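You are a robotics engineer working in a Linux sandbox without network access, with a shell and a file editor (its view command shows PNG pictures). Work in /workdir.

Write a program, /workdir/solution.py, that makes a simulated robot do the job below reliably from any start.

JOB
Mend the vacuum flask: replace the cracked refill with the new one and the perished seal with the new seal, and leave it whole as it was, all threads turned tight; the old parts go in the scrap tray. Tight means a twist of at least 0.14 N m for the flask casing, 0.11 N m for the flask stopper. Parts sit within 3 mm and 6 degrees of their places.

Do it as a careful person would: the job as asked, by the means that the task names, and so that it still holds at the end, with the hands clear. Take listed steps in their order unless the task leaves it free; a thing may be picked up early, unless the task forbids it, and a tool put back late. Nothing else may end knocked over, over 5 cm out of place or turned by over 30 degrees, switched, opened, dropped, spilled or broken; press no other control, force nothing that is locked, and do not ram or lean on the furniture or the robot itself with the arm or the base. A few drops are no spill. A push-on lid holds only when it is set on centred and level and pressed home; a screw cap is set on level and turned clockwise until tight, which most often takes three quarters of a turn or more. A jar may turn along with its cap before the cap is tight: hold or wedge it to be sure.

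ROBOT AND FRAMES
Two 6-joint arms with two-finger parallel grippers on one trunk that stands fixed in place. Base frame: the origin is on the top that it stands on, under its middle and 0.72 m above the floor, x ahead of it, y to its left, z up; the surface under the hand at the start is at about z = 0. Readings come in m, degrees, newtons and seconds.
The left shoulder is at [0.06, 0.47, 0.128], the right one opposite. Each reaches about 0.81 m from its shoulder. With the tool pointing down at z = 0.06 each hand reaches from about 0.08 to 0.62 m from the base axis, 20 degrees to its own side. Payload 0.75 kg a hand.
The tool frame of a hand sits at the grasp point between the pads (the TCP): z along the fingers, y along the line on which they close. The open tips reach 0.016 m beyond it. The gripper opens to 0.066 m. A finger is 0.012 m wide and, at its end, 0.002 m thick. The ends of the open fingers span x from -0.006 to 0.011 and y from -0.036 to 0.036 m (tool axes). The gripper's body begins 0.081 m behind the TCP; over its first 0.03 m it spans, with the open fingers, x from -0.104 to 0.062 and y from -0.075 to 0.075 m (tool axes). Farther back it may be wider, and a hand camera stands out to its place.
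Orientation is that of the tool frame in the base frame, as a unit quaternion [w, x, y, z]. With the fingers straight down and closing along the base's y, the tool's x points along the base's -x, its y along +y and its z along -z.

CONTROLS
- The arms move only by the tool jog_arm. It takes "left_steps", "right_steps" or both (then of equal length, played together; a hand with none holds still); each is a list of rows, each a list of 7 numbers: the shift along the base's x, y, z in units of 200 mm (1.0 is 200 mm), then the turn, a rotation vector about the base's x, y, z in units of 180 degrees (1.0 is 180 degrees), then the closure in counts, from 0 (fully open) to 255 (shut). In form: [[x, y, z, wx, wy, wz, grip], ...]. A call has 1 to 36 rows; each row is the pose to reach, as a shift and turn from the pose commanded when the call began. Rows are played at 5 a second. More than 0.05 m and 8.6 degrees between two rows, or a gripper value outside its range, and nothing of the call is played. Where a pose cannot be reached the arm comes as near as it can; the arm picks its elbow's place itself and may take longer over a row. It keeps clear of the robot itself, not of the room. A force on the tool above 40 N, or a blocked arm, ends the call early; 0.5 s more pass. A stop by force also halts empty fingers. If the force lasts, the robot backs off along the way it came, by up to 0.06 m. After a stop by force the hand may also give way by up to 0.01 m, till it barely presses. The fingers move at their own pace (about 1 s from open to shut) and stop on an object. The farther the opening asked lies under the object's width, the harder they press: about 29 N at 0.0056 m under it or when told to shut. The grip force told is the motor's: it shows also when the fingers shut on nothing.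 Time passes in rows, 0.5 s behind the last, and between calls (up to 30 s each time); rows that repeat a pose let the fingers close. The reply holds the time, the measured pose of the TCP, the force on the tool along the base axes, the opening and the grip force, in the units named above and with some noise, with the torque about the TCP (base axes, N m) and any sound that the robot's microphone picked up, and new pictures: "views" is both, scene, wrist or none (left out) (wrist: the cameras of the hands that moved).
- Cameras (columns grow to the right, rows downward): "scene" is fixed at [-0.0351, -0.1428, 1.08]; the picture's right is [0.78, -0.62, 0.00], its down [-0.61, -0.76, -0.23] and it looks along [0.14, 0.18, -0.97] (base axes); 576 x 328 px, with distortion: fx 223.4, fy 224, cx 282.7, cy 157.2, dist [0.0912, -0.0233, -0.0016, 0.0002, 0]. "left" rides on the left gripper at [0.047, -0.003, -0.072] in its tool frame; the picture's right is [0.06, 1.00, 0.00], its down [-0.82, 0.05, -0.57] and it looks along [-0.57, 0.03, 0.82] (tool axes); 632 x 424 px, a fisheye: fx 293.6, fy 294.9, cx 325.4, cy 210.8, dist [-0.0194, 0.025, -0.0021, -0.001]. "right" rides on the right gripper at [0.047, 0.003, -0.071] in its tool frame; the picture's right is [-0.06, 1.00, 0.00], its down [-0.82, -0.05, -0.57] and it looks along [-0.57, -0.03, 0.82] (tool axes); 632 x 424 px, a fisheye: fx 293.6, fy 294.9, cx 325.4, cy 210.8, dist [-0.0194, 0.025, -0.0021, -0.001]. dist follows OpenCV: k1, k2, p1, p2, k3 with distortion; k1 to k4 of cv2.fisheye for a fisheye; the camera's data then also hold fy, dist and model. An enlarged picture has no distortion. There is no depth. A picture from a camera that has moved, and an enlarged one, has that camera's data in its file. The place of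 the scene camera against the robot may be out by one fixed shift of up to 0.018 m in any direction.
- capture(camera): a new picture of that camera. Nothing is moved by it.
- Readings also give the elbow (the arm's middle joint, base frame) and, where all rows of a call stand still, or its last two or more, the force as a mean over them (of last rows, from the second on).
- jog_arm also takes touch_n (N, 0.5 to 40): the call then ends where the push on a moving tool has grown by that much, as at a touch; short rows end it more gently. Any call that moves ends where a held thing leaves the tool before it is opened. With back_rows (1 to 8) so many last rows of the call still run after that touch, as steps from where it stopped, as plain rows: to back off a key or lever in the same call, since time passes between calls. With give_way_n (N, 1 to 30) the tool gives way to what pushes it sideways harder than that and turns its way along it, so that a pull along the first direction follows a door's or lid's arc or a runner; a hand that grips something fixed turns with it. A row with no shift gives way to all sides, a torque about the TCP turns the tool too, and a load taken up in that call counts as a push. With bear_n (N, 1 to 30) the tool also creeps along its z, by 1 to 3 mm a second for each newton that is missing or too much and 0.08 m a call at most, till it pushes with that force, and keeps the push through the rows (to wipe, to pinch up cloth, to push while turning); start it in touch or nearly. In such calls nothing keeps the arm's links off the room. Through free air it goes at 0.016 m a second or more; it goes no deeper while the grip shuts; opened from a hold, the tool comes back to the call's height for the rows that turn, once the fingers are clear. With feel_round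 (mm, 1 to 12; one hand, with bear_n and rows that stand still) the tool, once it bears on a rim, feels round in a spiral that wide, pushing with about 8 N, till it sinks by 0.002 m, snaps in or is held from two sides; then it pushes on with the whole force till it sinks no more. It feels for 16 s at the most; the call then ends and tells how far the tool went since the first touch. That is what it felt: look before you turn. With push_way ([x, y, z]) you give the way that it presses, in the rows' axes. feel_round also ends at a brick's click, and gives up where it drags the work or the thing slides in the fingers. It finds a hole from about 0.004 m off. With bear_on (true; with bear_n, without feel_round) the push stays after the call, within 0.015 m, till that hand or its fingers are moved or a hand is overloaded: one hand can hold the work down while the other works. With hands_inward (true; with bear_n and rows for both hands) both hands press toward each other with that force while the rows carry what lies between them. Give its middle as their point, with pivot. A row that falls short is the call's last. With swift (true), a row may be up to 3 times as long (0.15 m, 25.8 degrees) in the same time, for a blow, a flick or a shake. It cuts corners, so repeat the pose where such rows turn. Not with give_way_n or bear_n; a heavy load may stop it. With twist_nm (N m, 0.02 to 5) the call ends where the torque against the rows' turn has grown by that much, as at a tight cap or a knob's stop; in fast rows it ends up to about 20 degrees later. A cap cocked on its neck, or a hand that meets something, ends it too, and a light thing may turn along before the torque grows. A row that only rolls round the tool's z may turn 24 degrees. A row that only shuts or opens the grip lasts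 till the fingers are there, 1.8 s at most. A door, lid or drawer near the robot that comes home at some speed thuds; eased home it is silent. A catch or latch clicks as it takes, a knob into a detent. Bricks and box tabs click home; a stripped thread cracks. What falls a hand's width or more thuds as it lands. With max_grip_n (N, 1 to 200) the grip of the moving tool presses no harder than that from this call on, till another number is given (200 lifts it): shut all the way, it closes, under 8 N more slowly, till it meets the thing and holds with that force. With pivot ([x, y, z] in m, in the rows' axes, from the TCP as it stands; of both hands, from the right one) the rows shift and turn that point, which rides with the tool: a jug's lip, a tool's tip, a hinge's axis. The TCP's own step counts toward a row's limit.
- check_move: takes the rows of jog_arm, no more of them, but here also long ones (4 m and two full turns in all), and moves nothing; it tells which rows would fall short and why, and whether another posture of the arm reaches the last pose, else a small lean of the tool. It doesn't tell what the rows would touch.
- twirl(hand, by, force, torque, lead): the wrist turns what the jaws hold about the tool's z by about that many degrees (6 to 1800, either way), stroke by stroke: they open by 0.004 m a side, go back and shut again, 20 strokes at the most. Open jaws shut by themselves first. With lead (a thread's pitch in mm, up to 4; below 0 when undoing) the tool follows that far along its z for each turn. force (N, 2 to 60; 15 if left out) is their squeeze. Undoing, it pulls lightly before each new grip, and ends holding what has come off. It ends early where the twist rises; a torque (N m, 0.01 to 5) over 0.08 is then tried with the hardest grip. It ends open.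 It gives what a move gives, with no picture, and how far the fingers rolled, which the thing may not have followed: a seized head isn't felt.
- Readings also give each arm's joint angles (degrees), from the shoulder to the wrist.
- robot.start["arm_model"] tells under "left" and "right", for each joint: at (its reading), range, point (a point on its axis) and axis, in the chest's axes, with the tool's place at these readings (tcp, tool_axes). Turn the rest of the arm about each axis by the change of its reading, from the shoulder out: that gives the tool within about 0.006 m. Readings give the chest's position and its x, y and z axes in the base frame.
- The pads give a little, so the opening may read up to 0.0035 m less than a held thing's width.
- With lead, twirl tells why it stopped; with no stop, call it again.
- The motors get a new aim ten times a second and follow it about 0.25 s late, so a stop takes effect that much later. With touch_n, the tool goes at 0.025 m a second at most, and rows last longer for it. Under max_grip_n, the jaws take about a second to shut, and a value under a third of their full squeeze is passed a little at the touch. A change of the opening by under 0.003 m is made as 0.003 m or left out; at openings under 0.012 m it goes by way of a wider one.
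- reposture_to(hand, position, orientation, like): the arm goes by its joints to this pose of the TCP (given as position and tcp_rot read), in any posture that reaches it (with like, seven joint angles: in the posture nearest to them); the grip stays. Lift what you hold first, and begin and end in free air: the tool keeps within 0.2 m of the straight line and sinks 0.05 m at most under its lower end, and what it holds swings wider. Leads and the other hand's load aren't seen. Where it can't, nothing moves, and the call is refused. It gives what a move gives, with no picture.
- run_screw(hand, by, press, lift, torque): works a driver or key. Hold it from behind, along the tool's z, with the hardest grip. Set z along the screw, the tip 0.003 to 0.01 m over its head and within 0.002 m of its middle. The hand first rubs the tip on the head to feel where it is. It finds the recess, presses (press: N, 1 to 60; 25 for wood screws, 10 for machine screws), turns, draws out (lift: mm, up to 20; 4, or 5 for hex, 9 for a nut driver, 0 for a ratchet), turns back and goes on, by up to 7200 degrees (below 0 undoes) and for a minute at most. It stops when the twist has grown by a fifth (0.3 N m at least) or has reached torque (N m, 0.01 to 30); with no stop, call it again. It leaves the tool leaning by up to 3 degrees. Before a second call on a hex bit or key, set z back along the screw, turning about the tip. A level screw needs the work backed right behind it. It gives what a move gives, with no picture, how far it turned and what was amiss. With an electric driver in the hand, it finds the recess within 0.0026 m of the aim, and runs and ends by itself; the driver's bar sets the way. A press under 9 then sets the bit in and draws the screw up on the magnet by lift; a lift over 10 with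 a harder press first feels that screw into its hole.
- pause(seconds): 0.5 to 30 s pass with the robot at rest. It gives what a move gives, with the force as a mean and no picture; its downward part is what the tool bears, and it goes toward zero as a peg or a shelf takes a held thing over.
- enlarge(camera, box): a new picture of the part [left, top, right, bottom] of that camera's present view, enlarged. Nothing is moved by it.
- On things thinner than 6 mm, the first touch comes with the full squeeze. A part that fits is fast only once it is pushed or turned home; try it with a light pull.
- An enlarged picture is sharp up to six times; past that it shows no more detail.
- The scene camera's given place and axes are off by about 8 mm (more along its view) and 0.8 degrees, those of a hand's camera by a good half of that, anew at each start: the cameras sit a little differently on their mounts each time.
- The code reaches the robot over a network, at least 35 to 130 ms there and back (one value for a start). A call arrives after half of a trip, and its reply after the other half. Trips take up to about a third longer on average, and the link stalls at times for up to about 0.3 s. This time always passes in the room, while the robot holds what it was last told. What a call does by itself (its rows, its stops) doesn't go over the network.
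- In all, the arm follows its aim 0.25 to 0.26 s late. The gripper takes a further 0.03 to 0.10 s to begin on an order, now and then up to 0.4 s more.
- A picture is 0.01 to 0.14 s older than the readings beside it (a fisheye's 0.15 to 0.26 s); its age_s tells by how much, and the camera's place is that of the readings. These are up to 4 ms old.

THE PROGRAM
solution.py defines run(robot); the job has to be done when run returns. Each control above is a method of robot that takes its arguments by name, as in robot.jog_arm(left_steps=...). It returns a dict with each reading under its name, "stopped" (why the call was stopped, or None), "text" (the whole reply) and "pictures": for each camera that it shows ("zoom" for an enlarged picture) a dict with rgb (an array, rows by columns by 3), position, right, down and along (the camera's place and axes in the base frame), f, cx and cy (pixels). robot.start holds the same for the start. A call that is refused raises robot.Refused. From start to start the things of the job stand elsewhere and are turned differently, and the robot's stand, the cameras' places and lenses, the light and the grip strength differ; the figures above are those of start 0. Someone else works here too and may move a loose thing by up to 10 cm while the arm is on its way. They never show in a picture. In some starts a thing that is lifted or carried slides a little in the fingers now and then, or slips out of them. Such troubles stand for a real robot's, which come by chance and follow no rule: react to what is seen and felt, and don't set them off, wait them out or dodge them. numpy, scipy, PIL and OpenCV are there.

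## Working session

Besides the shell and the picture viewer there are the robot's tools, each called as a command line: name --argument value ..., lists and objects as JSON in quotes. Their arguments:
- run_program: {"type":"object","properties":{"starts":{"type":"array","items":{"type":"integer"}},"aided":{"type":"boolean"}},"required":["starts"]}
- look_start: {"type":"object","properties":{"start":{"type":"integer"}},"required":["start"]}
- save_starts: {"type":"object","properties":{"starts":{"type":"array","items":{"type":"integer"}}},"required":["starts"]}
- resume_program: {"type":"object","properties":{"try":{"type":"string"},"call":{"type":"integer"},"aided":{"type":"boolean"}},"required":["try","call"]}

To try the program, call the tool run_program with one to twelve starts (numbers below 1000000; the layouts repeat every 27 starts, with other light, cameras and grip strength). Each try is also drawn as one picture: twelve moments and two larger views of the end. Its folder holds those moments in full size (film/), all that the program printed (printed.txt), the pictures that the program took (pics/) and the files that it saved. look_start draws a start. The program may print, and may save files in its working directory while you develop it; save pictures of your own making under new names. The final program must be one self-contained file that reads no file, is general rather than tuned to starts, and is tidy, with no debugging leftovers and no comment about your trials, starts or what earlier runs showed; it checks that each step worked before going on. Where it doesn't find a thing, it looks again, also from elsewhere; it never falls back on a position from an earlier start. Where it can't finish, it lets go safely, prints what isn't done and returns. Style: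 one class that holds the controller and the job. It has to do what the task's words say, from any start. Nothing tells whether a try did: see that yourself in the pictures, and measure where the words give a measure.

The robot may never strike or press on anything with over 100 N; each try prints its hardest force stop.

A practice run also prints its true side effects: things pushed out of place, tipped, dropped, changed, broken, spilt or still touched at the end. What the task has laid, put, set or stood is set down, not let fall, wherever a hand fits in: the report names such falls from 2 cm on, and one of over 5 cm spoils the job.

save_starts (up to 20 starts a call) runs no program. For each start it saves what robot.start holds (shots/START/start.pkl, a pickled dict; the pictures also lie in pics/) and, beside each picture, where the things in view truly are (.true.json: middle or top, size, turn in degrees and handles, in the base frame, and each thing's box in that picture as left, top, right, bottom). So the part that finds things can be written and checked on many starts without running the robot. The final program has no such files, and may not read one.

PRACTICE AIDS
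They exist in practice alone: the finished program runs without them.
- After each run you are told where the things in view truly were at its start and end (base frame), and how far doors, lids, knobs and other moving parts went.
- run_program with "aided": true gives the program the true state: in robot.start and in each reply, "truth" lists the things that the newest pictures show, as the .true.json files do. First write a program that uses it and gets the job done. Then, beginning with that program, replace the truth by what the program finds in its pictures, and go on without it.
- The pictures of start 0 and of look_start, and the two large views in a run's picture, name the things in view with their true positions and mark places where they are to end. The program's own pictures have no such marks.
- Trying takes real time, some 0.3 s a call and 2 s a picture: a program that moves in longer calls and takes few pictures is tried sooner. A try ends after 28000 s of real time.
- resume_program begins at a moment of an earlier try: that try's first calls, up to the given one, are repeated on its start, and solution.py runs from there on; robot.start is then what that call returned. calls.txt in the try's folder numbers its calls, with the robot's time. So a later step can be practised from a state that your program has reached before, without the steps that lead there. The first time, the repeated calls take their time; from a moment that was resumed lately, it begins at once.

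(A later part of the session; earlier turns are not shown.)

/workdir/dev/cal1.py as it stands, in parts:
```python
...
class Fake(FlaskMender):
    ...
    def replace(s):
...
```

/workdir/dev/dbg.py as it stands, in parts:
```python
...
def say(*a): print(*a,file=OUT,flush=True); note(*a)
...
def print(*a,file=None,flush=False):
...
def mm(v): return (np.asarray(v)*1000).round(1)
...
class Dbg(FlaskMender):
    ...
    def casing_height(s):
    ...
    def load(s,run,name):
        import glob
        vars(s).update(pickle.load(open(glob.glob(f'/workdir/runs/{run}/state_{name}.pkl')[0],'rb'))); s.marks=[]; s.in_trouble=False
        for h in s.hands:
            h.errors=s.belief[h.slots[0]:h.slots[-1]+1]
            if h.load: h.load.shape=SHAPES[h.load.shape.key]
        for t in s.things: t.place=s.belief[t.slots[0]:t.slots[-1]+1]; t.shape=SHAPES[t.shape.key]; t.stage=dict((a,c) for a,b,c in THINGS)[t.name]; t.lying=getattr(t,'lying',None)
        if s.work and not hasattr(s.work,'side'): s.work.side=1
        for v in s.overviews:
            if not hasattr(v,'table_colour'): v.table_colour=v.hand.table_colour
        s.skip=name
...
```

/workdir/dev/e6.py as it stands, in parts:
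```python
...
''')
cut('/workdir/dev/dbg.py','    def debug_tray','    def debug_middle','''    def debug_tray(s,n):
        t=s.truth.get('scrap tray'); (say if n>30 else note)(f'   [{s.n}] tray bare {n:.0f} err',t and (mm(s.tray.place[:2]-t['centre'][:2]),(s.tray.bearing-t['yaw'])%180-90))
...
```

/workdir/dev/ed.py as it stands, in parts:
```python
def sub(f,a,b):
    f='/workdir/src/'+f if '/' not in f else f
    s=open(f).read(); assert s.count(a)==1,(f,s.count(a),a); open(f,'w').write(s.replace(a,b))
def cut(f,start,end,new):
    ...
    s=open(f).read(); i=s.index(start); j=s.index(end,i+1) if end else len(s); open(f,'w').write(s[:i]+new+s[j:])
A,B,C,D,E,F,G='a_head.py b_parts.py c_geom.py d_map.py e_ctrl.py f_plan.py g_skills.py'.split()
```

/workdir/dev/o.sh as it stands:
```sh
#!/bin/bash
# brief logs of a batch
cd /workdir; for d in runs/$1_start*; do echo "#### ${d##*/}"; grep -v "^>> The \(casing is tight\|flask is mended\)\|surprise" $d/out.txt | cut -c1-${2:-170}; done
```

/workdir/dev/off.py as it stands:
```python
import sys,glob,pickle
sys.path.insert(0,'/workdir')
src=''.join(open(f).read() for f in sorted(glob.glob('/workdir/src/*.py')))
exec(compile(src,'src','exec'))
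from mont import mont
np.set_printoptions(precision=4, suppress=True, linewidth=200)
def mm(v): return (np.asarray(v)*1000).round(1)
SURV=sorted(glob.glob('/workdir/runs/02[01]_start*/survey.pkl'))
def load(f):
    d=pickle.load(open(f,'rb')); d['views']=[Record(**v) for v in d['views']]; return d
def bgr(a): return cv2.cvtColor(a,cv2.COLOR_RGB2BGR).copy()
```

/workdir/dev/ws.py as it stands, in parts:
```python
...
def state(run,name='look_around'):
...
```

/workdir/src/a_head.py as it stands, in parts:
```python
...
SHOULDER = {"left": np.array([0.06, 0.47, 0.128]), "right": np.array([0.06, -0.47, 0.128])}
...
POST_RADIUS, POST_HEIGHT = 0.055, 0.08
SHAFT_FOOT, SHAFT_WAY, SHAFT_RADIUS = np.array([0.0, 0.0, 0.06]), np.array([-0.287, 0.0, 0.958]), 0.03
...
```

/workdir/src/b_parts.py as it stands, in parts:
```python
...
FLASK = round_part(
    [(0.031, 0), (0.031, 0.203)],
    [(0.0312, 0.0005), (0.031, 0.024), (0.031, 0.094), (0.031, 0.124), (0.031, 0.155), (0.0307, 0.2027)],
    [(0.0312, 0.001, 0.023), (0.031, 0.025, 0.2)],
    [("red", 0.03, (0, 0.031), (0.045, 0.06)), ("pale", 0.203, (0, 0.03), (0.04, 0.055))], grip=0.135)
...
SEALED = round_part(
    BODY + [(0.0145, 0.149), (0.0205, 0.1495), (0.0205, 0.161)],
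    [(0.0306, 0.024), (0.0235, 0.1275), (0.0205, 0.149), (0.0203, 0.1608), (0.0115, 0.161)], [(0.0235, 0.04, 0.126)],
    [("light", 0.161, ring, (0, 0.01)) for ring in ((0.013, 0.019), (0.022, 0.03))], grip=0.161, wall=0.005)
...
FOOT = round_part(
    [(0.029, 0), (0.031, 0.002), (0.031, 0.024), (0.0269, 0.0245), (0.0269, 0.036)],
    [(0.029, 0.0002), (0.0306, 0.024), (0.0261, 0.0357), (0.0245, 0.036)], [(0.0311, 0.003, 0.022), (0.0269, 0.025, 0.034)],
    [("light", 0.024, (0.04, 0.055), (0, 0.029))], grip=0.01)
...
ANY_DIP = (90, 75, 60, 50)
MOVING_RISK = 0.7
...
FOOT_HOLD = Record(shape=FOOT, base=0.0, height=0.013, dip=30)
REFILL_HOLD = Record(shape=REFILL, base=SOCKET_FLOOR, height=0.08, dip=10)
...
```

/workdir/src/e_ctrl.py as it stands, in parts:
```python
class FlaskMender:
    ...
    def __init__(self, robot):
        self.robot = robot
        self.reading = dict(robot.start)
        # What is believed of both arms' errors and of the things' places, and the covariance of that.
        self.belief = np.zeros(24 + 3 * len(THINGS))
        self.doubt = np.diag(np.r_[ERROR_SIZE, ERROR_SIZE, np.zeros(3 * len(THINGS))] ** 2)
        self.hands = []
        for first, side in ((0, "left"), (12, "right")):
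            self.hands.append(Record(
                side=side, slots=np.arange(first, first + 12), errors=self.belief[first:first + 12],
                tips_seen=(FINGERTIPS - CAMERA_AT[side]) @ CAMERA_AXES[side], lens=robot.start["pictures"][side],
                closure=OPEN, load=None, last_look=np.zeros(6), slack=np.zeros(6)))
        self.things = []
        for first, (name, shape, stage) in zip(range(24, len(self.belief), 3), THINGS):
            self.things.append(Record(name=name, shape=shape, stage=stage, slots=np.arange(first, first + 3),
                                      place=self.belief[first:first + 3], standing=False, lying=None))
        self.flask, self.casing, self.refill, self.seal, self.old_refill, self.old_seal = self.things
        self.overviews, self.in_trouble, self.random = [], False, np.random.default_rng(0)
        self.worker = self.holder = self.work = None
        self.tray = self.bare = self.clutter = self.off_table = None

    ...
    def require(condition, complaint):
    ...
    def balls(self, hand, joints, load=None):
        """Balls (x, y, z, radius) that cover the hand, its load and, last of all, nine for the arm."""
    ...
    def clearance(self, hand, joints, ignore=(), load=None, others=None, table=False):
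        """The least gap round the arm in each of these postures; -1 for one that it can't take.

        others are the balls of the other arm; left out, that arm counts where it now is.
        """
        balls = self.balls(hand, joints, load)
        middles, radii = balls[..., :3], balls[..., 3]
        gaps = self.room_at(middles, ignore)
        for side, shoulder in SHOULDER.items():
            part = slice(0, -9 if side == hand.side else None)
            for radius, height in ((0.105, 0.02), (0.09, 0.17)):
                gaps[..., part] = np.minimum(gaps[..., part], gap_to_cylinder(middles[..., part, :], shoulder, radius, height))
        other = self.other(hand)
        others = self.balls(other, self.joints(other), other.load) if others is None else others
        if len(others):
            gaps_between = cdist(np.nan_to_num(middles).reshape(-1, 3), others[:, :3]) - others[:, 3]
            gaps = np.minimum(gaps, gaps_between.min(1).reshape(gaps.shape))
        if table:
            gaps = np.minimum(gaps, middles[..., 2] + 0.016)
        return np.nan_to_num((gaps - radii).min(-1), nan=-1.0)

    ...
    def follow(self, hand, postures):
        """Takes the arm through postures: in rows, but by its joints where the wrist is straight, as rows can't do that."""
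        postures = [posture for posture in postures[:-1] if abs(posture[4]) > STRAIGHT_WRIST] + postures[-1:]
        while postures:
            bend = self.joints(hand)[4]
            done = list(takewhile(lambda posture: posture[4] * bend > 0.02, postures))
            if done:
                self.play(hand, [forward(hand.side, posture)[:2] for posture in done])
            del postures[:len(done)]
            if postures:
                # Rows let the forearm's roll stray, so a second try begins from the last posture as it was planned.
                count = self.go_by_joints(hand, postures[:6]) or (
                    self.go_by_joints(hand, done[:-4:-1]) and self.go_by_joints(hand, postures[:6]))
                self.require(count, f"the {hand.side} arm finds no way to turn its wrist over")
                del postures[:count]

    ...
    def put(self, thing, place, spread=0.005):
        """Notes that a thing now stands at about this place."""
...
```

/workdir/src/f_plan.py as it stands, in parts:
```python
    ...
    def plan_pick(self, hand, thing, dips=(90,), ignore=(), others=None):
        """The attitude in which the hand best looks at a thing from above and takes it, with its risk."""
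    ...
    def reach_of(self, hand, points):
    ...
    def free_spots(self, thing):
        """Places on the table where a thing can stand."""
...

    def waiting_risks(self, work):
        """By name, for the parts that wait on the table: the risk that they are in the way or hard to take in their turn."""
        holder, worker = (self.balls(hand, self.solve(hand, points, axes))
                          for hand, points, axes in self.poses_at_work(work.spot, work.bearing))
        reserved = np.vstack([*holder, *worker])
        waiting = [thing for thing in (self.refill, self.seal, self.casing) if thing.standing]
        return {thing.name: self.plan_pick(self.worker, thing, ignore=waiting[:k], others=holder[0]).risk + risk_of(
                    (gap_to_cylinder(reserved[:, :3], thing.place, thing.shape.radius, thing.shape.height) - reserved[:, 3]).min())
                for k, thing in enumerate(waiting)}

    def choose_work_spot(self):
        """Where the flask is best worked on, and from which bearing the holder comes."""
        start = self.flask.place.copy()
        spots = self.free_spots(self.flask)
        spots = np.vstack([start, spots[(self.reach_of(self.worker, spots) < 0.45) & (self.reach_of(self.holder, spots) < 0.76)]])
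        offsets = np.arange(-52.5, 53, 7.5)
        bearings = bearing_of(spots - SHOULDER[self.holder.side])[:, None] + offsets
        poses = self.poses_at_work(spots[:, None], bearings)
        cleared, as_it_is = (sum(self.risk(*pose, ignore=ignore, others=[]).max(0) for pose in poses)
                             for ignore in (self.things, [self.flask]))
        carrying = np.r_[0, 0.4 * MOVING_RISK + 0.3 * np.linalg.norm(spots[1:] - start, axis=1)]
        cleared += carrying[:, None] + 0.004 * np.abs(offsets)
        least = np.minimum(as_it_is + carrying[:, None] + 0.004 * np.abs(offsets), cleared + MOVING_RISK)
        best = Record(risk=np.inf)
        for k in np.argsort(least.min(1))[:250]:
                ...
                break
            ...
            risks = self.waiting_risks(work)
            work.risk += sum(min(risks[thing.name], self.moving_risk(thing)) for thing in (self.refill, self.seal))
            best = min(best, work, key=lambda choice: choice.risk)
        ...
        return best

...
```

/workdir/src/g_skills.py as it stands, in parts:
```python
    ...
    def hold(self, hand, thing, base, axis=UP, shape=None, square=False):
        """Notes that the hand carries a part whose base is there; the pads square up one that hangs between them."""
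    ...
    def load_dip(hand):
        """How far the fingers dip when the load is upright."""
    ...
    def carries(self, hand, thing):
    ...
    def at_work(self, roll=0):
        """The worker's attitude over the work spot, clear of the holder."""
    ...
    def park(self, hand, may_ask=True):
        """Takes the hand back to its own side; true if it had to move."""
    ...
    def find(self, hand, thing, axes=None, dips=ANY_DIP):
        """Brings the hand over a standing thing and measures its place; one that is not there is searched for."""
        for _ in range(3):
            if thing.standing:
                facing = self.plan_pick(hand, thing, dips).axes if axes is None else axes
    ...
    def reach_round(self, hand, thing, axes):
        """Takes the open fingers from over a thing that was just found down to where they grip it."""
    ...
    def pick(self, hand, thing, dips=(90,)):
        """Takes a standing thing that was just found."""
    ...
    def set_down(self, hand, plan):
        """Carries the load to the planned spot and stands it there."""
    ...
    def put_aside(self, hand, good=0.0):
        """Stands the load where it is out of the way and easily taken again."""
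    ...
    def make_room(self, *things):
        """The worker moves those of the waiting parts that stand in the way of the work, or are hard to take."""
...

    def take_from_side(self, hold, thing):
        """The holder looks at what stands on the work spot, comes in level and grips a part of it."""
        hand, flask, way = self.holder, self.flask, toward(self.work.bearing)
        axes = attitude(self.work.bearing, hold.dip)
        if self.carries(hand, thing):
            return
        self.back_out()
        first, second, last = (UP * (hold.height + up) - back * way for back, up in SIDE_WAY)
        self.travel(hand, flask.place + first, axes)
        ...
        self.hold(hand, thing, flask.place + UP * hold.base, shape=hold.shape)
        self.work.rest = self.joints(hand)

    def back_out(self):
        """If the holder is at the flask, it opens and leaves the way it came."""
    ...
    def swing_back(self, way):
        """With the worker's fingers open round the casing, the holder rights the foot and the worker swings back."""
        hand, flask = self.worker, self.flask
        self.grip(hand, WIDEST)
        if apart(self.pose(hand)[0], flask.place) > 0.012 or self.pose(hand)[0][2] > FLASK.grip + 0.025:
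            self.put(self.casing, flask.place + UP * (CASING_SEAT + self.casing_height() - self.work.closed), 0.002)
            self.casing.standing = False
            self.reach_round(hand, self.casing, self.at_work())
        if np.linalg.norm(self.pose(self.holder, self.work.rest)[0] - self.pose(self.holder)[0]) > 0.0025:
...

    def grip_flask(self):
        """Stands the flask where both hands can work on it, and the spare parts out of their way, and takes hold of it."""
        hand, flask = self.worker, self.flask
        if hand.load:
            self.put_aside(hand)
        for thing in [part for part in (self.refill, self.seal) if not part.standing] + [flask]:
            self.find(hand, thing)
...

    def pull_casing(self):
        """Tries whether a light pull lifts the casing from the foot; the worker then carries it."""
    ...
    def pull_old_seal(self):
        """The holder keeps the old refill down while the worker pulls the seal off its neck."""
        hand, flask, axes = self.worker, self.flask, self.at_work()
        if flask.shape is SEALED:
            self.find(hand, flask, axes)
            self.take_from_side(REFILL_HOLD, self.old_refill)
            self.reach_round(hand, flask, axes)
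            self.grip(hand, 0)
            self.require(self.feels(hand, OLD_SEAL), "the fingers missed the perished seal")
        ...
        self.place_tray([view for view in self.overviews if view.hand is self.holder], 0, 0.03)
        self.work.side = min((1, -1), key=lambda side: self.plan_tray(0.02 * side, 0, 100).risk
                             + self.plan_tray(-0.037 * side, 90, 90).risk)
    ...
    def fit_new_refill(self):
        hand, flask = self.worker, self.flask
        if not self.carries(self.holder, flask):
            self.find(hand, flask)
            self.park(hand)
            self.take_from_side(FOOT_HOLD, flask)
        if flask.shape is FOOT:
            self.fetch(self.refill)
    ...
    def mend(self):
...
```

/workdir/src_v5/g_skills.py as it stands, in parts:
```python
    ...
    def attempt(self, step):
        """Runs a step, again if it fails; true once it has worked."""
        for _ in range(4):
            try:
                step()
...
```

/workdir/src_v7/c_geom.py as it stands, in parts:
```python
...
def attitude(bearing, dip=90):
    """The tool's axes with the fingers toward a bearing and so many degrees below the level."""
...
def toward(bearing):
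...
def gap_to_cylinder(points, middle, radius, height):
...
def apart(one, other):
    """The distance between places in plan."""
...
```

```bash
cd /workdir; dev/o.sh 063 170 | grep -v "stage new refill\|^| look"; tail -1 runs/063_start20/out.txt; tail -1 runs/063_start9/out.txt
```

```text
#### 063_start20
   !! [286] REFUSED reposture_to it found no way there; nothing moved
   !! [287] REFUSED reposture_to it found no way there; nothing moved
   !! [288] REFUSED reposture_to it found no way there; nothing moved
   !! [289] REFUSED reposture_to it found no way there; nothing moved
   !! [290] REFUSED reposture_to it found no way there; nothing moved
   !! [291] REFUSED reposture_to it found no way there; nothing moved
   [379] travel ended off [ 1. -1. -5. -3.  7.  3.] at [ 110.  -21.  137.   -6.   63. -118.]
   ~~ [408] flask foot moved [0.099, 0.136, 0.018] [0.079, 0.075, 0.018] tilt 0
   [409] fit l FOOT 0.03 off [-1.4  1.5 -0.1] tilt [ 0.2 -0.2]
   [409] fit l FOOT 0.08 off [-17.  -12.8   2.7] tilt [1.  1.1]
>> Looking for the flask.
   !! [434] jog_arm ["right hand out of reach, approached as far as the arm can: row 3 (row 3: the arm would meet the robot's body; "]
   !! [435] jog_arm ["right hand out of reach, approached as far as the arm can: row 1 (row 1: the arm would meet the robot's body; "]
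   !! [436] jog_arm ["right hand out of reach, approached as far as the arm can: row 1 (row 1: the arm would meet the robot's body; "]
   !! [437] jog_arm ["right hand out of reach, approached as far as the arm can: row 1 (row 1: the arm would meet the robot's body; "]
   !! [438] jog_arm ["right hand out of reach, approached as far as the arm can: row 1 (row 1: the arm would meet the robot's body; "]
   !! [439] jog_arm ["right hand out of reach, approached as far as the arm can: row 1 (row 1: the arm would meet the robot's body; "]
   !! [440] jog_arm ["right hand out of reach, approached as far as the arm can: row 1 (row 1: the arm would meet the robot's body; "]
   !! [441] jog_arm ["right hand out of reach, approached as far as the arm can: row 1 (row 1: the arm would meet the robot's body; "]
   !! [442] jog_arm ["right hand out of reach, approached as far as the arm can: row 1 (row 1: the arm would meet the robot's body; "]
>> fit_new_refill: the holder missed the flask
   [443] at take_from_side < fit_new_refill
   !! [475] jog_arm ["right hand out of reach, approached as far as the arm can: row 1 (row 1: the arm would meet the robot's body; "]
   !! [476] jog_arm ["right hand out of reach, approached as far as the arm can: row 1 (row 1: the arm would meet the robot's body; "]
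   !! [477] jog_arm ["right hand out of reach, approached as far as the arm can: row 1 (row 1: the arm would meet the robot's body; "]
   !! [478] jog_arm ["right hand out of reach, approached as far as the arm can: row 1 (row 1: the arm would meet the robot's body; "]
   !! [479] jog_arm ["right hand out of reach, approached as far as the arm can: row 1 (row 1: the arm would meet the robot's body; "]
   !! [480] jog_arm ["right hand out of reach, approached as far as the arm can: row 1 (row 1: the arm would meet the robot's body; "]
   !! [481] jog_arm ["right hand out of reach, approached as far as the arm can: row 1 (row 1: the arm would meet the robot's body; "]
   !! [482] jog_arm ["right hand out of reach, approached as far as the arm can: row 1 (row 1: the arm would meet the robot's body; "]
>> fit_new_refill: the holder missed the flask
   [483] at take_from_side < fit_new_refill
   !! [512] jog_arm ["right hand out of reach, approached as far as the arm can: row 2 (row 2: the arm would meet the robot's body; "]
   !! [513] jog_arm ["right hand out of reach, approached as far as the arm can: row 1 (row 1: the arm would meet the robot's body; "]
   !! [514] jog_arm ["right hand out of reach, approached as far as the arm can: row 1 (row 1: the arm would meet the robot's body; "]
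   !! [515] jog_arm ["right hand out of reach, approached as far as the arm can: row 1 (row 1: the arm would meet the robot's body; "]
   !! [516] jog_arm ["right hand out of reach, approached as far as the arm can: row 1 (row 1: the arm would meet the robot's body; "]
   !! [517] jog_arm ["right hand out of reach, approached as far as the arm can: row 1 (row 1: the arm would meet the robot's body; "]
   !! [518] jog_arm ["right hand out of reach, approached as far as the arm can: row 1 (row 1: the arm would meet the robot's body; "]
   !! [519] jog_arm ["right hand out of reach, approached as far as the arm can: row 1 (row 1: the arm would meet the robot's body; "]
   !! [520] jog_arm ["right hand out of reach, approached as far as the arm can: row 1 (row 1: the arm would meet the robot's body; "]
>> fit_new_refill: the holder missed the flask
   [521] at take_from_side < fit_new_refill
   !! [550] jog_arm ["right hand out of reach, approached as far as the arm can: row 2 (row 2: the arm would meet the robot's body; "]
   !! [551] jog_arm ["right hand out of reach, approached as far as the arm can: row 1 (row 1: the arm would meet the robot's body; "]
   !! [552] jog_arm ["right hand out of reach, approached as far as the arm can: row 1 (row 1: the arm would meet the robot's body; "]
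   !! [553] jog_arm ["right hand out of reach, approached as far as the arm can: row 1 (row 1: the arm would meet the robot's body; "]
   !! [554] jog_arm ["right hand out of reach, approached as far as the arm can: row 1 (row 1: the arm would meet the robot's body; "]
   !! [555] jog_arm ["right hand out of reach, approached as far as the arm can: row 1 (row 1: the arm would meet the robot's body; "]
   !! [556] jog_arm ["right hand out of reach, approached as far as the arm can: row 1 (row 1: the arm would meet the robot's body; "]
   !! [557] jog_arm ["right hand out of reach, approached as far as the arm can: row 1 (row 1: the arm would meet the robot's body; "]
   !! [558] jog_arm ["right hand out of reach, approached as far as the arm can: row 1 (row 1: the arm would meet the robot's body; "]
>> fit_new_refill: the holder missed the flask
   [559] at take_from_side < fit_new_refill
>> Not done: fit_new_refill, fit_new_seal, put_casing_on, tighten_casing, finish
#### 063_start22
   [63] slid? FLASK best 0.84 0.84 1.67 off [ 5.2 -6.5  0.6] swing 4
   !! [405] jog_arm ['left hand out of reach, approached as far as the arm can: row 1 (row 1: the arm would meet the other arm; shor']
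   !! [406] jog_arm ['left hand out of reach, approached as far as the arm can: row 1 (row 1: the arm would meet the other arm; shor']
#### 063_start405
   [353] travel ended off [ 0.  1. -6. -1.  8.  0.] at [ 65. -13. 130.   3.  64. -51.]
   [539] slid? CASING best 0.88 0.90 1.70 off [  0.9  -1.9 -13.2] swing 1
#### 063_start407
   [400] travel ended off [ 2. -3. -4. -3.  7.  3.] at [106. -35. 147. -10.  57.  45.]
#### 063_start408
   [479] load l sees REFILL 0.79 0.67 off [-2.1 -6.8  3.5] tilt [-0.4  0.9] was [-0.1  0. ]
   [743] travel ended off [-3.  2. -6.  3.  4. -1.] at [ 23. -27.  91.   3. 113. -67.]
#### 063_start409
   [785] travel ended off [-1.  2. -6.  3.  4.  0.] at [ 23. -28.  91.   2. 116. -66.]
#### 063_start410
   [598] travel ended off [-1.  4. -8.  2.  5.  1.] at [  56.   24.   36.    3.  120. -104.]
#### 063_start412
#### 063_start413
#### 063_start9
   [250] route right gap 2 to [  25.  -275.   131.4]
   !! [350] REFUSED reposture_to it found no way there; nothing moved
   !! [351] REFUSED reposture_to it found no way there; nothing moved
   !! [352] REFUSED reposture_to it found no way there; nothing moved
   !! [353] REFUSED reposture_to it found no way there; nothing moved
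   !! [354] REFUSED reposture_to it found no way there; nothing moved
   !! [355] REFUSED reposture_to it found no way there; nothing moved
   !! [357] REFUSED reposture_to it found no way there; nothing moved
   !! [358] REFUSED reposture_to it found no way there; nothing moved
   !! [359] REFUSED reposture_to it found no way there; nothing moved
   !! [360] REFUSED reposture_to it found no way there; nothing moved
   !! [361] REFUSED reposture_to it found no way there; nothing moved
   !! [362] REFUSED reposture_to it found no way there; nothing moved
>> scrap_old_refill: the left arm finds no way to turn its wrist over
   [362] at follow < travel < travel < lay_in_tray < scrap_old_refill
   [458] travel ended off [ 1. -0. -5. -2.  8.  2.] at [ 82. -12. 128.   2.  65. 167.]
   [486] route right gap 3 to [ 111.  -275.3   65.9]
   [487] route right gap 3 to [ 111.  -275.3   65.9]
   [490] route right gap 2 to [ 220. -400.  320.]
   [812] travel ended off [-1.  2. -7.  3.  4. -0.] at [ 22. -28.  91.   6. 116. -64.]
| look_around 40, grip_flask 60, unscrew_casing 187, park_casing 218, pull_old_seal 278, scrap_old_refi 323, scrap_old_seal 406, set_loads_down 572, give_up 575 | calls 575 t 802.0
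| look_around 40, grip_flask 112, unscrew_casing 241, park_casing 273, pull_old_seal 342, scrap_old_refi 396, scrap_old_seal 486, fit_new_refill 566, fit_new_seal 617, put_casing_on 679, tighten_casing 785, finish 812 | calls 812 t 1042.9
```

```bash
cd /workdir/dev; cat > x19.py <<'EOF'
from ws import *
from x16 import parts
def postgap(s,h,q):
    b=s.balls(h,q); m,r=b[:,:3],b[:,3]
    g1=gap_to_cylinder(m, SHAFT_FOOT, POST_RADIUS, POST_HEIGHT)-r; g2=np.linalg.norm(np.cross(m - SHAFT_FOOT, SHAFT_WAY), axis=-1) - SHAFT_RADIUS-r
    return f'post {g1.min()*1000:.0f}@{g1.argmin()} shaft {g2.min()*1000:.0f}@{g2.argmin()}'
for d in sorted(glob.glob('/workdir/runs/06[13]_start*')+glob.glob('/workdir/runs/058_start*')):
    run=d.split('/')[-1]
    s=state(run); 
    for h in s.hands: h.errors=np.zeros(12)
    L=pickle.load(open(d+'/log.pkl','rb'))['log']; prev=None; last=-9
    for n,c,kw,r in L:
        if prev and n-prev[0]>1:
            h=s.holder; q=np.radians(np.delete(prev[3][h.side+'_joint angles'],2)); print(run,n,'REFUSED x',n-prev[0]-1,'from',np.degrees(q).round(),mm(prev[3][h.side+'_position']),postgap(s,h,q))
        if c=='reposture_to':
            h=s.hands[kw['hand']=='right']; q0=np.radians(np.delete(prev[3][h.side+'_joint angles'],2)) if h.side+'_joint angles' in prev[3] else None; q=np.radians(np.delete(kw['like'],2))
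            if q0 is not None and (h is s.holder) and run.startswith('063'): print('   ',run,n,'ok',np.degrees(q0).round(),np.degrees(q).round(),postgap(s,h,q0),'|',postgap(s,h,q))
        if c not in('enlarge','capture'): prev=(n,c,kw,r)
        else: prev=(n,)+prev[1:] if prev else None
EOF
python3 x19.py | cut -c1-220 | head -60
```

```text
061_start20 356 REFUSED x 6 from [  79.   -4.  125. -111.   -5.  171.] [131.1 -11.1 175. ] post 103@10 shaft 88@4
061_start20 365 REFUSED x 6 from [  80.   -5.  125. -111.   -4.  171.] [130.8 -12.  175.1] post 102@10 shaft 87@4
061_start20 374 REFUSED x 6 from [  80.   -5.  125. -111.   -4.  171.] [130.7 -12.5 175.1] post 103@10 shaft 88@4
061_start20 383 REFUSED x 6 from [  80.   -5.  125. -111.   -4.  171.] [130.6 -12.6 175.2] post 103@10 shaft 88@4
    063_start20 227 ok [ 67.  27.  97.  27.  15. -60.] [ 66.  29.  99.  -9. -13. -22.] post 115@15 shaft 142@15 | post 148@15 shaft 175@15
063_start20 292 REFUSED x 6 from [ 81.  15. 104. -49. -10.  84.] [126.  107.3 188. ] post 90@16 shaft 76@16
    063_start20 292 ok [ 81.  15. 104. -49. -10.  84.] [ 80.  15. 106. -47. -13.  84.] post 90@16 shaft 76@16 | post 84@16 shaft 74@16
    063_start20 293 ok [ 80.  15. 106. -48. -12.  84.] [ 85.   2. 116. -27.  14. 101.] post 80@16 shaft 72@16 | post 76@10 shaft 62@16
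    063_start20 426 ok [ 56.  10. 102. -66.  12.  18.] [ 60.  15. 108. -76. -14.  31.] post 270@15 shaft 294@15 | post 170@15 shaft 198@15
    063_start20 465 ok [ 62.   2. 102. -48. -12.  20.] [ 62.   1. 101. -12.  12. -14.] post 266@15 shaft 232@15 | post 258@15 shaft 242@15
    063_start20 505 ok [ 76.  17. 102. -53.  12.  24.] [ 72.  20. 107. -70. -13.  37.] post 100@15 shaft 118@15 | post 75@15 shaft 101@15
    063_start20 540 ok [ 70.   8.  96. -51. -13.  27.] [ 70.   8.  96.  -9.  11. -14.] post 233@15 shaft 172@15 | post 207@4 shaft 180@15
    063_start20 542 ok [ 68.  14. 103.   3.  14. -32.] [ 67.  18. 108. -40. -14.   6.] post 139@15 shaft 156@15 | post 118@15 shaft 144@15
    063_start20 574 ok [ 70.   8.  92. -57. -12.  34.] [ 70.   7.  90. -17.  12.  -3.] post 255@15 shaft 180@15 | post 251@4 shaft 199@15
    063_start22 128 ok [ 68.  23.  86.  69.  15. -78.] [ 80.  37.  82.  88. -12. -81.] post 181@4 shaft 180@15 | post 94@21 shaft 101@21
    063_start22 425 ok [ 78.  45.  63.  63. -11. -65.] [ 72.  37.  70.  47.  12. -67.] post 137@21 shaft 130@23 | post 173@15 shaft 187@23
    063_start22 509 ok [ 75.  26.  84.  73.  17. -72.] [ 81.  37.  82.  88. -11. -79.] post 144@16 shaft 131@15 | post 88@21 shaft 93@21
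    063_start22 884 ok [ 80.  39.  80.  85. -13. -77.] [ 71.  22.  87.  64.  12. -72.] post 94@21 shaft 103@21 | post 172@4 shaft 162@15
    063_start407 85 ok [ 60. -13. 127. -56.  14.  39.] [ 69.  -8. 134. -65. -13.  61.] post 231@15 shaft 239@15 | post 110@2 shaft 122@2
    063_start407 351 ok [ 77.   4. 125. -14. -14.  -1.] [ 82.  -5. 122.  -3.  17. -27.] post 67@4 shaft 82@15 | post 63@0 shaft 69@3
    063_start407 434 ok [ 71. -11. 121.  15.  12. -16.] [ 70.   1. 131.  -5. -11.   2.] post 162@4 shaft 146@4 | post 100@4 shaft 127@4
    063_start407 763 ok [ 68.   0. 133. -32. -14.  25.] [ 59.  -6. 125. -24.  14.   5.] post 98@4 shaft 125@4 | post 204@15 shaft 223@15
    063_start408 91 ok [77.  5. 96. -1. 18. -1.] [ 77.  22. 112.   0. -15.  -2.] post 187@10 shaft 124@12 | post 48@12 shaft 72@12
    063_start408 344 ok [ 77.  24.  95.  -4. -12. -10.] [ 77.  14. 100.   6.  14. -41.] post 112@12 shaft 117@12 | post 93@10 shaft 93@12
    063_start408 435 ok [ 77.   9. 102.   0.  12.  -3.] [ 77.  24. 108.   0. -13.  -1.] post 131@10 shaft 110@12 | post 54@12 shaft 77@12
    063_start408 742 ok [ 77.  27. 104.  -2. -14.   0.] [77. 13. 90.  1. 14. -2.] post 53@12 shaft 80@12 | post 175@10 shaft 129@12
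    063_start409 89 ok [86. 19. 91. -0. 12.  9.] [ 85.  26. 101.  46. -13. -33.] post 99@16 shaft 63@12 | post 45@16 shaft 59@12
    063_start409 349 ok [ 80.  25.  94.  33. -10. -43.] [ 79.  14. 100.  26.  14. -58.] post 104@12 shaft 106@12 | post 77@10 shaft 74@12
    063_start409 473 ok [ 80.  10. 100.  58.  16. -57.] [ 84.  20. 103.  76. -14. -67.] post 127@16 shaft 68@12 | post 70@16 shaft 72@12
    063_start409 784 ok [ 86.  29.  99.  47. -13. -38.] [ 88.  24.  88.   6.  15. -10.] post 34@12 shaft 52@12 | post 65@16 shaft 35@12
    063_start410 86 ok [ 78.   7. 102. -11.  15.  24.] [ 78.  16. 112.  31. -13. -15.] post 145@10 shaft 115@12 | post 84@10 shaft 97@12
    063_start410 356 ok [ 74.  11. 107.  35. -12. -41.] [ 74.   3. 112.  28.  13. -54.] post 154@12 shaft 143@12 | post 107@10 shaft 109@12
    063_start410 442 ok [ 75.   4. 109.  56.  15. -49.] [ 78.  13. 113.  70. -15. -54.] post 130@10 shaft 95@10 | post 101@10 shaft 112@12
    063_start410 785 ok [ 78.  21. 109.  31. -13. -14.] [ 77.  11. 101. -12.  12.  25.] post 81@12 shaft 98@12 | post 131@10 shaft 114@12
    063_start413 88 ok [ 62.   5. 109.  38.  18. -49.] [ 75.  17. 113.  54. -13. -46.] post 168@4 shaft 184@15 | post 90@15 shaft 112@15
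    063_start413 360 ok [ 74.  21. 103.  12. -13. -22.] [ 77.  14. 104.  10.  14. -46.] post 115@15 shaft 131@15 | post 71@4 shaft 81@15
    063_start413 446 ok [ 73.   5. 110.  44.  18. -43.] [ 75.  15. 114.  54. -13. -46.] post 109@4 shaft 101@4 | post 93@15 shaft 113@15
    063_start413 764 ok [ 75.  19. 111.  46. -14. -39.] [ 62.   6. 107.  37.  19. -48.] post 94@15 shaft 118@15 | post 174@4 shaft 189@15
    063_start9 282 ok [ 77.  36.  81.  73.  15. -77.] [ 81.  18. 112.  37. -13. -40.] post 92@12 shaft 109@12 | post 46@12 shaft 60@12
063_start9 356 REFUSED x 6 from [ 80.  44.  63. -65. -12.  53.] [ 155.  -254.9  182.3] post 138@21 shaft 121@23
    063_start9 356 ok [ 80.  44.  63. -65. -12.  53.] [ 80.  43.  65. -59. -11.  48.] post 138@21 shaft 121@23 | post 131@21 shaft 117@23
063_start9 363 REFUSED x 6 from [ 80.  44.  65. -60. -11.  48.] [ 156.4 -250.7  166.3] post 128@21 shaft 118@23
    063_start9 366 ok [ 80.  44.  65. -60. -11.  49.] [ 82.  29.  80. -42.  11.   4.] post 127@21 shaft 117@23 | post 110@12 shaft 107@21
```

```bash
cd /workdir; tail -1 runs/063_start22/out.txt; python3 dev/lg.py 063_start22 384 418 | cut -c1-130; grep -n "\[40[0-9]\]\|\[39[0-9]\]" runs/063_start22/more.txt | cut -c1-260
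```

```text
| look_around 40, grip_flask 158, unscrew_casing 305, park_casing 338, pull_old_seal 417, scrap_old_refi 455, scrap_old_seal 503, fit_new_refill 588, fit_new_seal 652, put_casing_on 719, tighten_casing 853, finish 885 | calls 885 t 1117.9
384 1 [ 1.6 -0.6 -4.2] 0.9 255 r p[245.7 237.6  81.3] o0.0463 g19.4 F[-2.2, -3.2, 6.7] T[0.01, -0.17, -0.14]  
385 1 [ 1.2 -1.   5. ] 1.2 255 l p[245.4 236.8 176.3] o0.0096 g28.6 F[0.9, -1.5, -11.4] T[-0.25, -0.11, 0.07]  
386 1 [ 0.5 -0.4 -4.3] 0.7 255 r p[246.7 237.5  82.3] o0.0463 g18.8 F[-1.1, -1.0, 9.7] T[0.06, -0.23, -0.02]  
387 1 [ 0.9 -0.6  3.1] 1.1 255 l p[245.9 236.9 176.8] o0.0096 g28.8 F[1.0, -1.7, -12.9] T[-0.09, -0.14, -0.05]  
388 1 [-0.  -2.  -8.4] 1.1 255 r p[247.3 237.3  80.4] o0.0463 g20.0 F[-0.8, 0.8, 6.4] T[0.18, -0.08, -0.12]  
389 1 [-0.6 -1.5  1.6] 0.3 255 l p[248.1 234.9 187.3] o0.0096 g29.0 F[0.6, -0.7, -3.0] T[-0.08, -0.11, -0.01]  
390 3 [-2.5  1.6 17.6] 0.1 255 l p[246.1 235.5 204.2] o0.0096 g29.3 F[0.2, 0.0, -3.5] T[-0.1, -0.1, 0.02]  
391 pause
393 32 [  29.6 -195.7 -154.3] 15.7 255 l p[273.   38.3  57.8] o0.0096 g29.2 F[0.8, -0.9, 1.8] T[0.07, 0.04, -0.04]  
394 pause
396 1 [ 4.3  0.  -0.2] 2.6 255 l p[277.5  41.7  52.6] o0.0096 g28.8 F[-2.5, 4.8, 0.2] T[-0.06, -0.1, -0.01]  
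397 1 [-2.6 -3.5 -2.9] 0.6 255 l p[276.5  39.3  50.4] o0.0096 g28.9 F[-3.8, 5.0, 0.0] T[-0.07, -0.04, 0.02]  
398 1 [-1.1  3.7 -5.7] 0.5 255 l p[276.3  39.3  47.2] o0.0096 g29.2 F[0.1, -0.2, 0.6] T[-0.01, -0.02, 0.01]  
399 1 [ 0.4  1.  -3.1] 0.4 255 l p[276.8  40.4  45.1] o0.0096 g29.2 F[-0.3, 0.2, 1.7] T[-0.03, -0.03, 0.01]  
400 1 [-0.3 -0.4 -2.9] 0.6 255 l p[275.6  40.1  42.4] o0.0096 g28.8 F[0.9, 0.2, 1.9] T[0.1, 0.01, -0.07]  
401 1 [ 1.1  0.1 -3. ] 0.3 255 l p[276.   39.2  40.3] o0.0096 g29.0 F[0.2, -0.9, 1.8] T[0.09, 0.04, -0.02]  
402 1 [ 0.8  1.  -3.1] 0.3 255 l p[276.6  39.6  37.6] o0.0096 g28.7 F[0.6, -1.3, 2.1] T[0.1, 0.01, 0.0]  
403 1 [ 0.2  0.5 -3.1] 0.4 255 l p[277.   40.9  32.5] o0.0096 g29.3 F[-1.6, 1.5, 0.9] T[-0.06, -0.05, 0.0]  
404 1 [-1.2 -1.4 -3. ] 0.1 255 l p[277.2  40.9  29.4] o0.0096 g28.9 F[1.0, -1.1, 2.0] T[0.11, 0.06, -0.02]  
405 1 [-0.7 -1.1 -3. ] 0.4 255 l p[277.3  40.7  29.2] o0.0096 g29.3 F[1.2, -1.7, 2.2] T[0.08, 0.07, -0.02]  
406 1 [-0.8 -0.9 -3. ] 0.5 255 l p[277.2  40.8  29. ] o0.0096 g28.7 F[0.4, -0.7, 1.6] T[0.11, 0.07, 0.0]  
407 1 [ 0.   0.  -2.5] 0.0 255 l p[277.   40.8  28.6] o0.0096 g29.5 F[0.8, -0.8, 1.1] T[0.06, 0.06, -0.03]  
408 1 [ 0.   0.  -2.5] 0.0 255 l p[277.   40.9  28.4] o0.0096 g28.6 F[0.4, -0.5, 1.5] T[0.1, 0.06, 0.0]  
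409 1 [ 0.   0.  -2.5] 0.0 255 l p[276.9  41.   28.2] o0.0096 g28.6 F[0.0, 0.1, 1.3] T[0.09, 0.01, -0.03]  
410 1 [ 0.   0.  -2.5] 0.0 255 l p[276.9  41.1  28.1] o0.0096 g29.1 F[1.0, -1.7, 1.8] T[0.08, 0.02, -0.01]  
411 1 [ 0.   0.  -2.5] 0.0 255 l p[277.   41.2  28.1] o0.0096 g28.9 F[0.6, -1.3, 1.4] T[0.07, 0.01, -0.02]  
412 1 [ 0.   0.  -2.5] 0.0 255 l p[277.   41.3  28. ] o0.0096 g29.7 F[-0.4, -0.8, 0.9] T[0.11, 0.05, -0.02]  
413 4 [ 1.2  1.6 16.7] 0.7 255 l p[274.1  46.1  30.5] o0.0096 g28.7 F[0.3, 1.0, -2.6] T[-0.08, -0.03, 0.03]  
414 2 [0. 0. 0.] 0.0 170 l p[274.9  46.4  31.2] o0.0226 g0.0 F[-0.5, -0.4, -2.8] T[-0.01, -0.01, -0.01]  
415 2 [-0.2  0.2 16.5] 0.1 170 l p[275.1  46.4  45.2] o0.0226 g0.0 F[0.5, -0.5, -2.6] T[-0.11, -0.09, 0.0]  
416 2 [-0.8  0.3 18.9] 0.2 170 l p[275.   46.1  64.3] o0.0226 g0.1 F[0.4, 0.4, -4.0] T[-0.1, -0.04, 0.02]  
417 2 [0. 0. 0.] 0.0 0 l p[275.2  45.4  65.8] o0.066 g0.0 F[1.2, -3.2, -3.2] T[0.15, 0.03, -0.01]  
418 16 [-56.9 346.  270.9] 12.0 0 l p[222.7 383.5 354.3] o0.066 g0.1 F[2.0, -1.5, 2.6] T[-0.08, -0.06, 0.03]  
100:   [392] load l sees OLD_SEAL 0.74 0.74 off [0.9 1.  0.5] tilt [-1.2 -1. ] was [-0. -0.]
101:   [395] load l sees OLD_SEAL 0.81 0.81 off [ 0.1 -0.5 -0.9] tilt [-2.8  0.1] was [-1.2  0.4]
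102:   !! [405] jog_arm ['left hand out of reach, approached as far as the arm can: row 1 (row 1: the arm would meet the other arm; shor']
103:   !! [406] jog_arm ['left hand out of reach, approached as far as the arm can: row 1 (row 1: the arm would meet the other arm; shor']
```

```bash
cd /workdir/dev; cat > x20.py <<'EOF'
from ws import *
import re
for d in sorted(glob.glob('/workdir/runs/06[13]_start*')+glob.glob('/workdir/runs/05[38]_start*')+glob.glob('/workdir/runs/04[346]_start*')):
    run=d.split('/')[-1]
    try: s=state(run)
    except Exception as e: continue
    for h in s.hands: h.errors=np.zeros(12)
    L=pickle.load(open(d+'/log.pkl','rb'))['log']; out=open(d+'/out.txt').read()
    hits={int(m[0]):m[1] for m in re.findall(r'\[(\d+)\] jog_arm.*would meet the (other arm|robot.s body)',out)}
    least=(9,)
    for n,c,kw,r in L:
        if 'left_joint angles' not in r or 'right_joint angles' not in r: continue
        q=[np.radians(np.delete(r[h.side+'_joint angles'],2)) for h in s.hands]; a,b=[s.balls(h,x) for h,x in zip(s.hands,q)]
        g=cdist(a[:,:3],b[:,:3])-a[:,3:]-b[:,3]; i=np.unravel_index(g.argmin(),g.shape)
        if hits.get(n)=='other arm' and n-1 not in hits: print(run,n,'HIT gap',round(g.min()*1000),i)
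        elif n in hits and n-1 not in hits:
            k=int('right_steps' in kw); B=(a,b)[k]; m,rr=B[:,:3],B[:,3]
            gs={'post':gap_to_cylinder(m, SHAFT_FOOT, POST_RADIUS, POST_HEIGHT)-rr,'shaft':np.linalg.norm(np.cross(m - SHAFT_FOOT, SHAFT_WAY), axis=-1) - SHAFT_RADIUS-rr}
            for side,sh in SHOULDER.items(): gs[side]=(np.minimum(gap_to_cylinder(m,sh,0.105,0.02),gap_to_cylinder(m,sh,0.09,0.17))-rr)[:-9]
            kk=min(gs,key=lambda x:gs[x].min()); print(run,n,'BODY',kk,round(gs[kk].min()*1000),gs[kk].argmin(),mm(m[gs[kk].argmin()]))
        if n not in hits: least=min(least,(g.min(),n,tuple(map(int,i))))
    if run.startswith('063'): print('    ',run,'least free',round(least[0]*1000),least[1:])
EOF
python3 x20.py
```

```text
044_start13 85 BODY shaft -15 21 [-60.5  39.3 405. ]
044_start13 100 BODY shaft -5 21 [ -9.6  41.1 276.7]
044_start13 116 BODY shaft -12 20 [-19.3  27.7 295. ]
044_start13 123 BODY shaft -6 20 [-18.4  28.1 313.5]
044_start13 133 BODY shaft -7 20 [-18.6  28.  312.1]
044_start14 89 BODY shaft -9 15 [ -9.4  27.5 222.7]
044_start14 105 BODY shaft -7 0 [-32.5 -18.2 246. ]
053_start13 583 BODY right 4 15 [  56.3 -349.8  144.6]
058_start22 588 BODY left 16 17 [173.6 385.2 110.6]
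061_start20 315 BODY left 21 17 [143.5 348.9 102.6]
061_start20 327 BODY left 21 17 [144.3 349.8 102. ]
063_start20 434 BODY post -7 1 [59.1  6.3 23.6]
063_start20 475 BODY post -8 2 [65.  -2.6 30. ]
063_start20 512 BODY post -7 1 [58.7  6.3 24. ]
063_start20 550 BODY post -6 1 [59.5  5.7 25. ]
     063_start20 least free 0 (164, (7, 17))
063_start22 405 HIT gap 6 (np.int64(12), np.int64(20))
     063_start22 least free 4 (413, (12, 20))
     063_start405 least free 6 (443, (17, 17))
     063_start407 least free 4 (654, (3, 17))
     063_start408 least free 3 (180, (17, 3))
     063_start409 least free 8 (155, (17, 3))
     063_start410 least free 5 (720, (17, 9))
     063_start412 least free 3 (652, (9, 17))
     063_start413 least free 8 (166, (3, 17))
     063_start9 least free 2 (144, (17, 9))
```

```bash
cd /workdir/dev; grep -n "work\.\(closed\|side\|rest\)" ../src/*.py ../dev/dbg.py | cut -c1-150; cat > p4.py <<'EOF'
from ed import *
import re
for f in ('g_skills.py',):
    p='/workdir/src/'+f; s=open(p).read()
    s=s.replace('self.work.closed','self.closed_height').replace('self.work.side','self.tray_side').replace('self.work.rest','self.holder_rest')
    open(p,'w').write(s)
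sub(E,'        self.worker = self.holder = self.work = None\n','        self.worker = self.holder = self.work = self.holder_rest = self.closed_height = self.tray_side = None\n')
sub(E,'(0.09, 0.17)','(0.097, 0.17)')
sub(E,'''        for _ in range(3):
            route, gap''','''        for _ in range(4):
            route, gap''')
sub(E,'''                self.require(count, f"the {hand.side} arm finds no way to turn its wrist over")
''','''                if not count:
                    return
''')
sub(F,'''        waiting = [thing for thing in (self.refill, self.seal, self.casing) if thing.standing]
''','''        waiting = [thing for thing in self.waiting() if thing.standing]
''')
sub(F,'''    def waiting_risks(self, work):''','''    def waiting(self):
        """The parts that are to go on the foot, in their order."""
        return [self.refill, self.seal] + [self.casing] * (self.flask.shape is not FLASK or self.casing.standing)

    def waiting_risks(self, work):''')
sub(F,'''        """Where the flask is best worked on, and from which bearing the holder comes."""
        start = self.flask.place.copy()
        spots = self.free_spots(self.flask)
        spots = np.vstack([start, spots[(self.reach_of(self.worker, spots) < 0.45) & (self.reach_of(self.holder, spots) < 0.76)]])
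''','''        """Where the flask is best worked on, and from which bearing the holder comes. With a loose refill it stays put."""
        start, spots = self.flask.place.copy(), self.free_spots(self.flask)
        in_reach = (self.reach_of(self.worker, spots) < 0.45) & (self.reach_of(self.holder, spots) < 0.76)
        spots = np.vstack([start, spots[in_reach & (self.flask.shape is FLASK or self.flask.shape is FOOT)]])
''')
sub(F,'for thing in (self.refill, self.seal))','for thing in self.waiting())')
cut(G,'    def grip_flask(self):','    def pull_casing(','''    def grip_flask(self):
        self.arrange()
        self.take_from_side(FOOT_HOLD, self.flask)
        self.closed_height = self.casing_height()

''')
sub(G,'''    def take_from_side(self, hold, thing):
        """The holder looks at what stands on the work spot, comes in level and grips a part of it."""
        hand, flask, way = self.holder, self.flask, toward(self.work.bearing)
        axes = attitude(self.work.bearing, hold.dip)
        if self.carries(hand, thing):
            return
        self.back_out()
''','''    def arrange(self):
        """Stands the flask where both hands can work on it, and the waiting parts out of their way."""
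        hand, flask = self.worker, self.flask
        if hand.load:
            self.put_aside(hand)
        for thing in [part for part in self.waiting() if not part.standing] + [flask]:
            self.find(hand, thing)
        self.work = self.choose_work_spot()
        if apart(self.work.spot, flask.place) > 0.005:
            self.pick(hand, flask, ANY_DIP)
            flask.place[:] = self.work.spot
            self.set_down(hand, Record(**vars(self.plan_pick(hand, flask, [self.load_dip(hand)])), spot=self.work.spot))
        self.make_room(*self.waiting())
        self.find(hand, flask, self.at_work())
        self.require(apart(flask.place, self.work.spot) < 0.015, "the flask is not on the work spot")

    def take_hold(self, hold, thing):
        """Has the holder grip a part of the flask, after the worker has seen to it that this stands well."""
        hand, flask = self.worker, self.flask
        if self.carries(self.holder, thing):
            return
        if not hand.load:
            self.find(hand, flask, self.at_work() if self.holder.load else None)
        if hand.load or apart(flask.place, self.work.spot) > 0.015:
            self.back_out()
            self.arrange()
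        if flask.shape is not SEALED:
            self.park(hand)
        self.take_from_side(hold, thing)

    def take_from_side(self, hold, thing):
        """The holder looks at what stands on the work spot, comes in level and grips a part of it."""
        hand, flask, way = self.holder, self.flask, toward(self.work.bearing)
        axes = attitude(self.work.bearing, hold.dip)
        self.back_out()
''')
sub(G,'''        hand, flask, axes = self.worker, self.flask, self.at_work()
        if flask.shape is SEALED:
            self.find(hand, flask, axes)
            self.take_from_side(REFILL_HOLD, self.old_refill)
            self.reach_round(hand, flask, axes)
''','''        hand, flask = self.worker, self.flask
        if flask.shape is SEALED:
            self.take_hold(REFILL_HOLD, self.old_refill)
            axes = self.at_work()
            self.reach_round(hand, flask, axes)
''')
sub(G,'''            self.take_from_side(REFILL_HOLD, self.old_refill)
            flask.shape = FOOT''','''            self.take_hold(REFILL_HOLD, self.old_refill)
            flask.shape = FOOT''')
sub(G,'''        if not self.carries(self.holder, flask):
            self.find(hand, flask)
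            self.park(hand)
            self.take_from_side(FOOT_HOLD, flask)
''','''        self.take_hold(FOOT_HOLD, flask)
''')
sub('/workdir/dev/dbg.py',"        if s.work and not hasattr(s.work,'side'): s.work.side=1\n","""        for a,b in (('side','tray_side'),('closed','closed_height'),('rest','holder_rest')):
            if s.work and hasattr(s.work,a): setattr(s,b,getattr(s.work,a))
""")
EOF
python3 p4.py; cd ..; cat > dev/t_foot.py <<'EOF'
def main(s):
    s.load('063_start20','scrap_old_seal'); s.n=406
    orig=s.choose_work_spot
    def choose():
        global MOVING_RISK
        w=orig(); say('work',mm(w.spot),w.bearing,w.risk); return w
    s.choose_work_spot=choose
    s.mend()
EOF
dev/m.sh dev/t_foot.py
```

```text
../src/g_skills.py:212:        self.work.rest = self.joints(hand)
../src/g_skills.py:228:            self.put(self.casing, flask.place + UP * (CASING_SEAT + self.casing_height() - self.work.closed), 0.002)
../src/g_skills.py:231:        if np.linalg.norm(self.pose(self.holder, self.work.rest)[0] - self.pose(self.holder)[0]) > 0.0025:
../src/g_skills.py:232:            self.glide(self.holder, *self.pose(self.holder, self.work.rest))
../src/g_skills.py:349:        self.work.closed = self.casing_height()
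../src/g_skills.py:358:        if self.casing_height() < self.work.closed + 0.01:
../src/g_skills.py:370:            loose = self.casing_height() > self.work.closed + 0.004
../src/g_skills.py:408:        self.work.side = min((1, -1), key=lambda side: self.plan_tray(0.02 * side, 0, 100).risk
../src/g_skills.py:447:            self.lay_in_tray(0.02 * self.work.side, 0, 90 + self.load_dip(hand))
../src/g_skills.py:451:            self.lay_in_tray(-0.037 * self.work.side, 90, self.load_dip(self.holder))
../src/g_skills.py:524:        if self.casing_height() > self.work.closed + 0.0018:
../dev/dbg.py:111:        if s.work and not hasattr(s.work,'side'): s.work.side=1
```

resume_program --try "063_start20" --call 406 --aided true

```text
start 20: the program ran to its end; ended at 715 s after 127 calls; force stops 0; side effects: vac foot is still touched; picture: runs/064_start20/film.png
truly, at the start (base frame, m): flask foot middle [0.1, 0.137, 0.018], turned 79.0 degrees; new refill middle [0.016, 0.228, 0.073], turned -55.0 degrees; new seal middle [0.208, 0.229, 0.006], turned 34.0 degrees; flask casing middle [0.1, 0.137, 0.103], turned 79.0 degrees; flask cup middle [0.1, 0.137, 0.179], turned 79.0 degrees; scrap tray top [0.019, -0.228, 0.004], turned 51.0 degrees
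truly, at the end (base frame, m): flask foot middle [0.193, 0.082, 0.018], turned 119.0 degrees; new refill middle [0.193, 0.082, 0.085], turned -77.0 degrees; new seal middle [0.208, 0.229, 0.006], turned 34.0 degrees; flask casing middle [-0.045, 0.129, 0.079], turned -9.0 degrees; flask cup middle [-0.045, 0.129, 0.155], turned -9.0 degrees; cracked refill middle [0.026, -0.218, 0.028], turned -129.0 degrees; perished seal middle [-0.008, -0.263, 0.01], turned -24.0 degrees; scrap tray top [0.019, -0.228, 0.004], turned 51.0 degrees; scrap tray middle [0.019, -0.228, 0.015], turned 51.0 degrees
Looking for the flask.
```

```bash
cd /workdir; cat runs/064_start20/out.txt | cut -c1-250; tail -5 solution.py | cut -c1-100; grep -n "UNTIL" solution.py | head
```

```text
   ~~ [407] flask foot moved [0.099, 0.137, 0.018] [0.079, 0.075, 0.018] tilt 0
   [409] fit l FOOT 0.04 off [-1.1  2.  -0.5] tilt [ 0.2 -0.2]
   [409] fit l FOOT 0.25 off [-19.3 -42.    1.4] tilt [-0.3  3.2]
>> Looking for the flask.
work [190.  85.   0.] 76.81703484145915 0.3184400403940923
   [531] stage new refill [0.86 0.53]
Traceback (most recent call last):
  File "solution.py", line 2070, in run
    try: main(s)
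         ~~~~^^^
  File "solution.py", line 2104, in main
    s.mend()
    ~~~~~~^^
  File "solution.py", line 1934, in mend
    if self.attempt(step):
       ~~~~~~~~~~~~^^^^^^
  File "solution.py", line 2062, in attempt
    if r: s.save(step.__name__); s.tr('flask','refill','seal',out=note)
          ~~~~~~^^^^^^^^^^^^^^^
  File "solution.py", line 2044, in save
    pickle.dump(d,open(f'state_{name}.pkl','wb')); note(f'== saved {name} at call {s.n} t={s.reading["time_s"]}'); s.marks=getattr(s,'marks',[])+[f'{name[:14]} {s.n}']
    ~~~~~~~~~~~^^^^^^^^^^^^^^^^^^^^^^^^^^^^^^^^^^
AttributeError: Can't get local object 'main.<locals>.choose'

|  | calls 533 t 715.3
    def choose():
        global MOVING_RISK
        w=orig(); say('work',mm(w.spot),w.bearing,w.risk); return w
    s.choose_work_spot=choose
    s.mend()
2063:        if step.__name__==UNTIL: raise KeyboardInterrupt
2067:MAXTROUBLE=4; UNTIL=None
```

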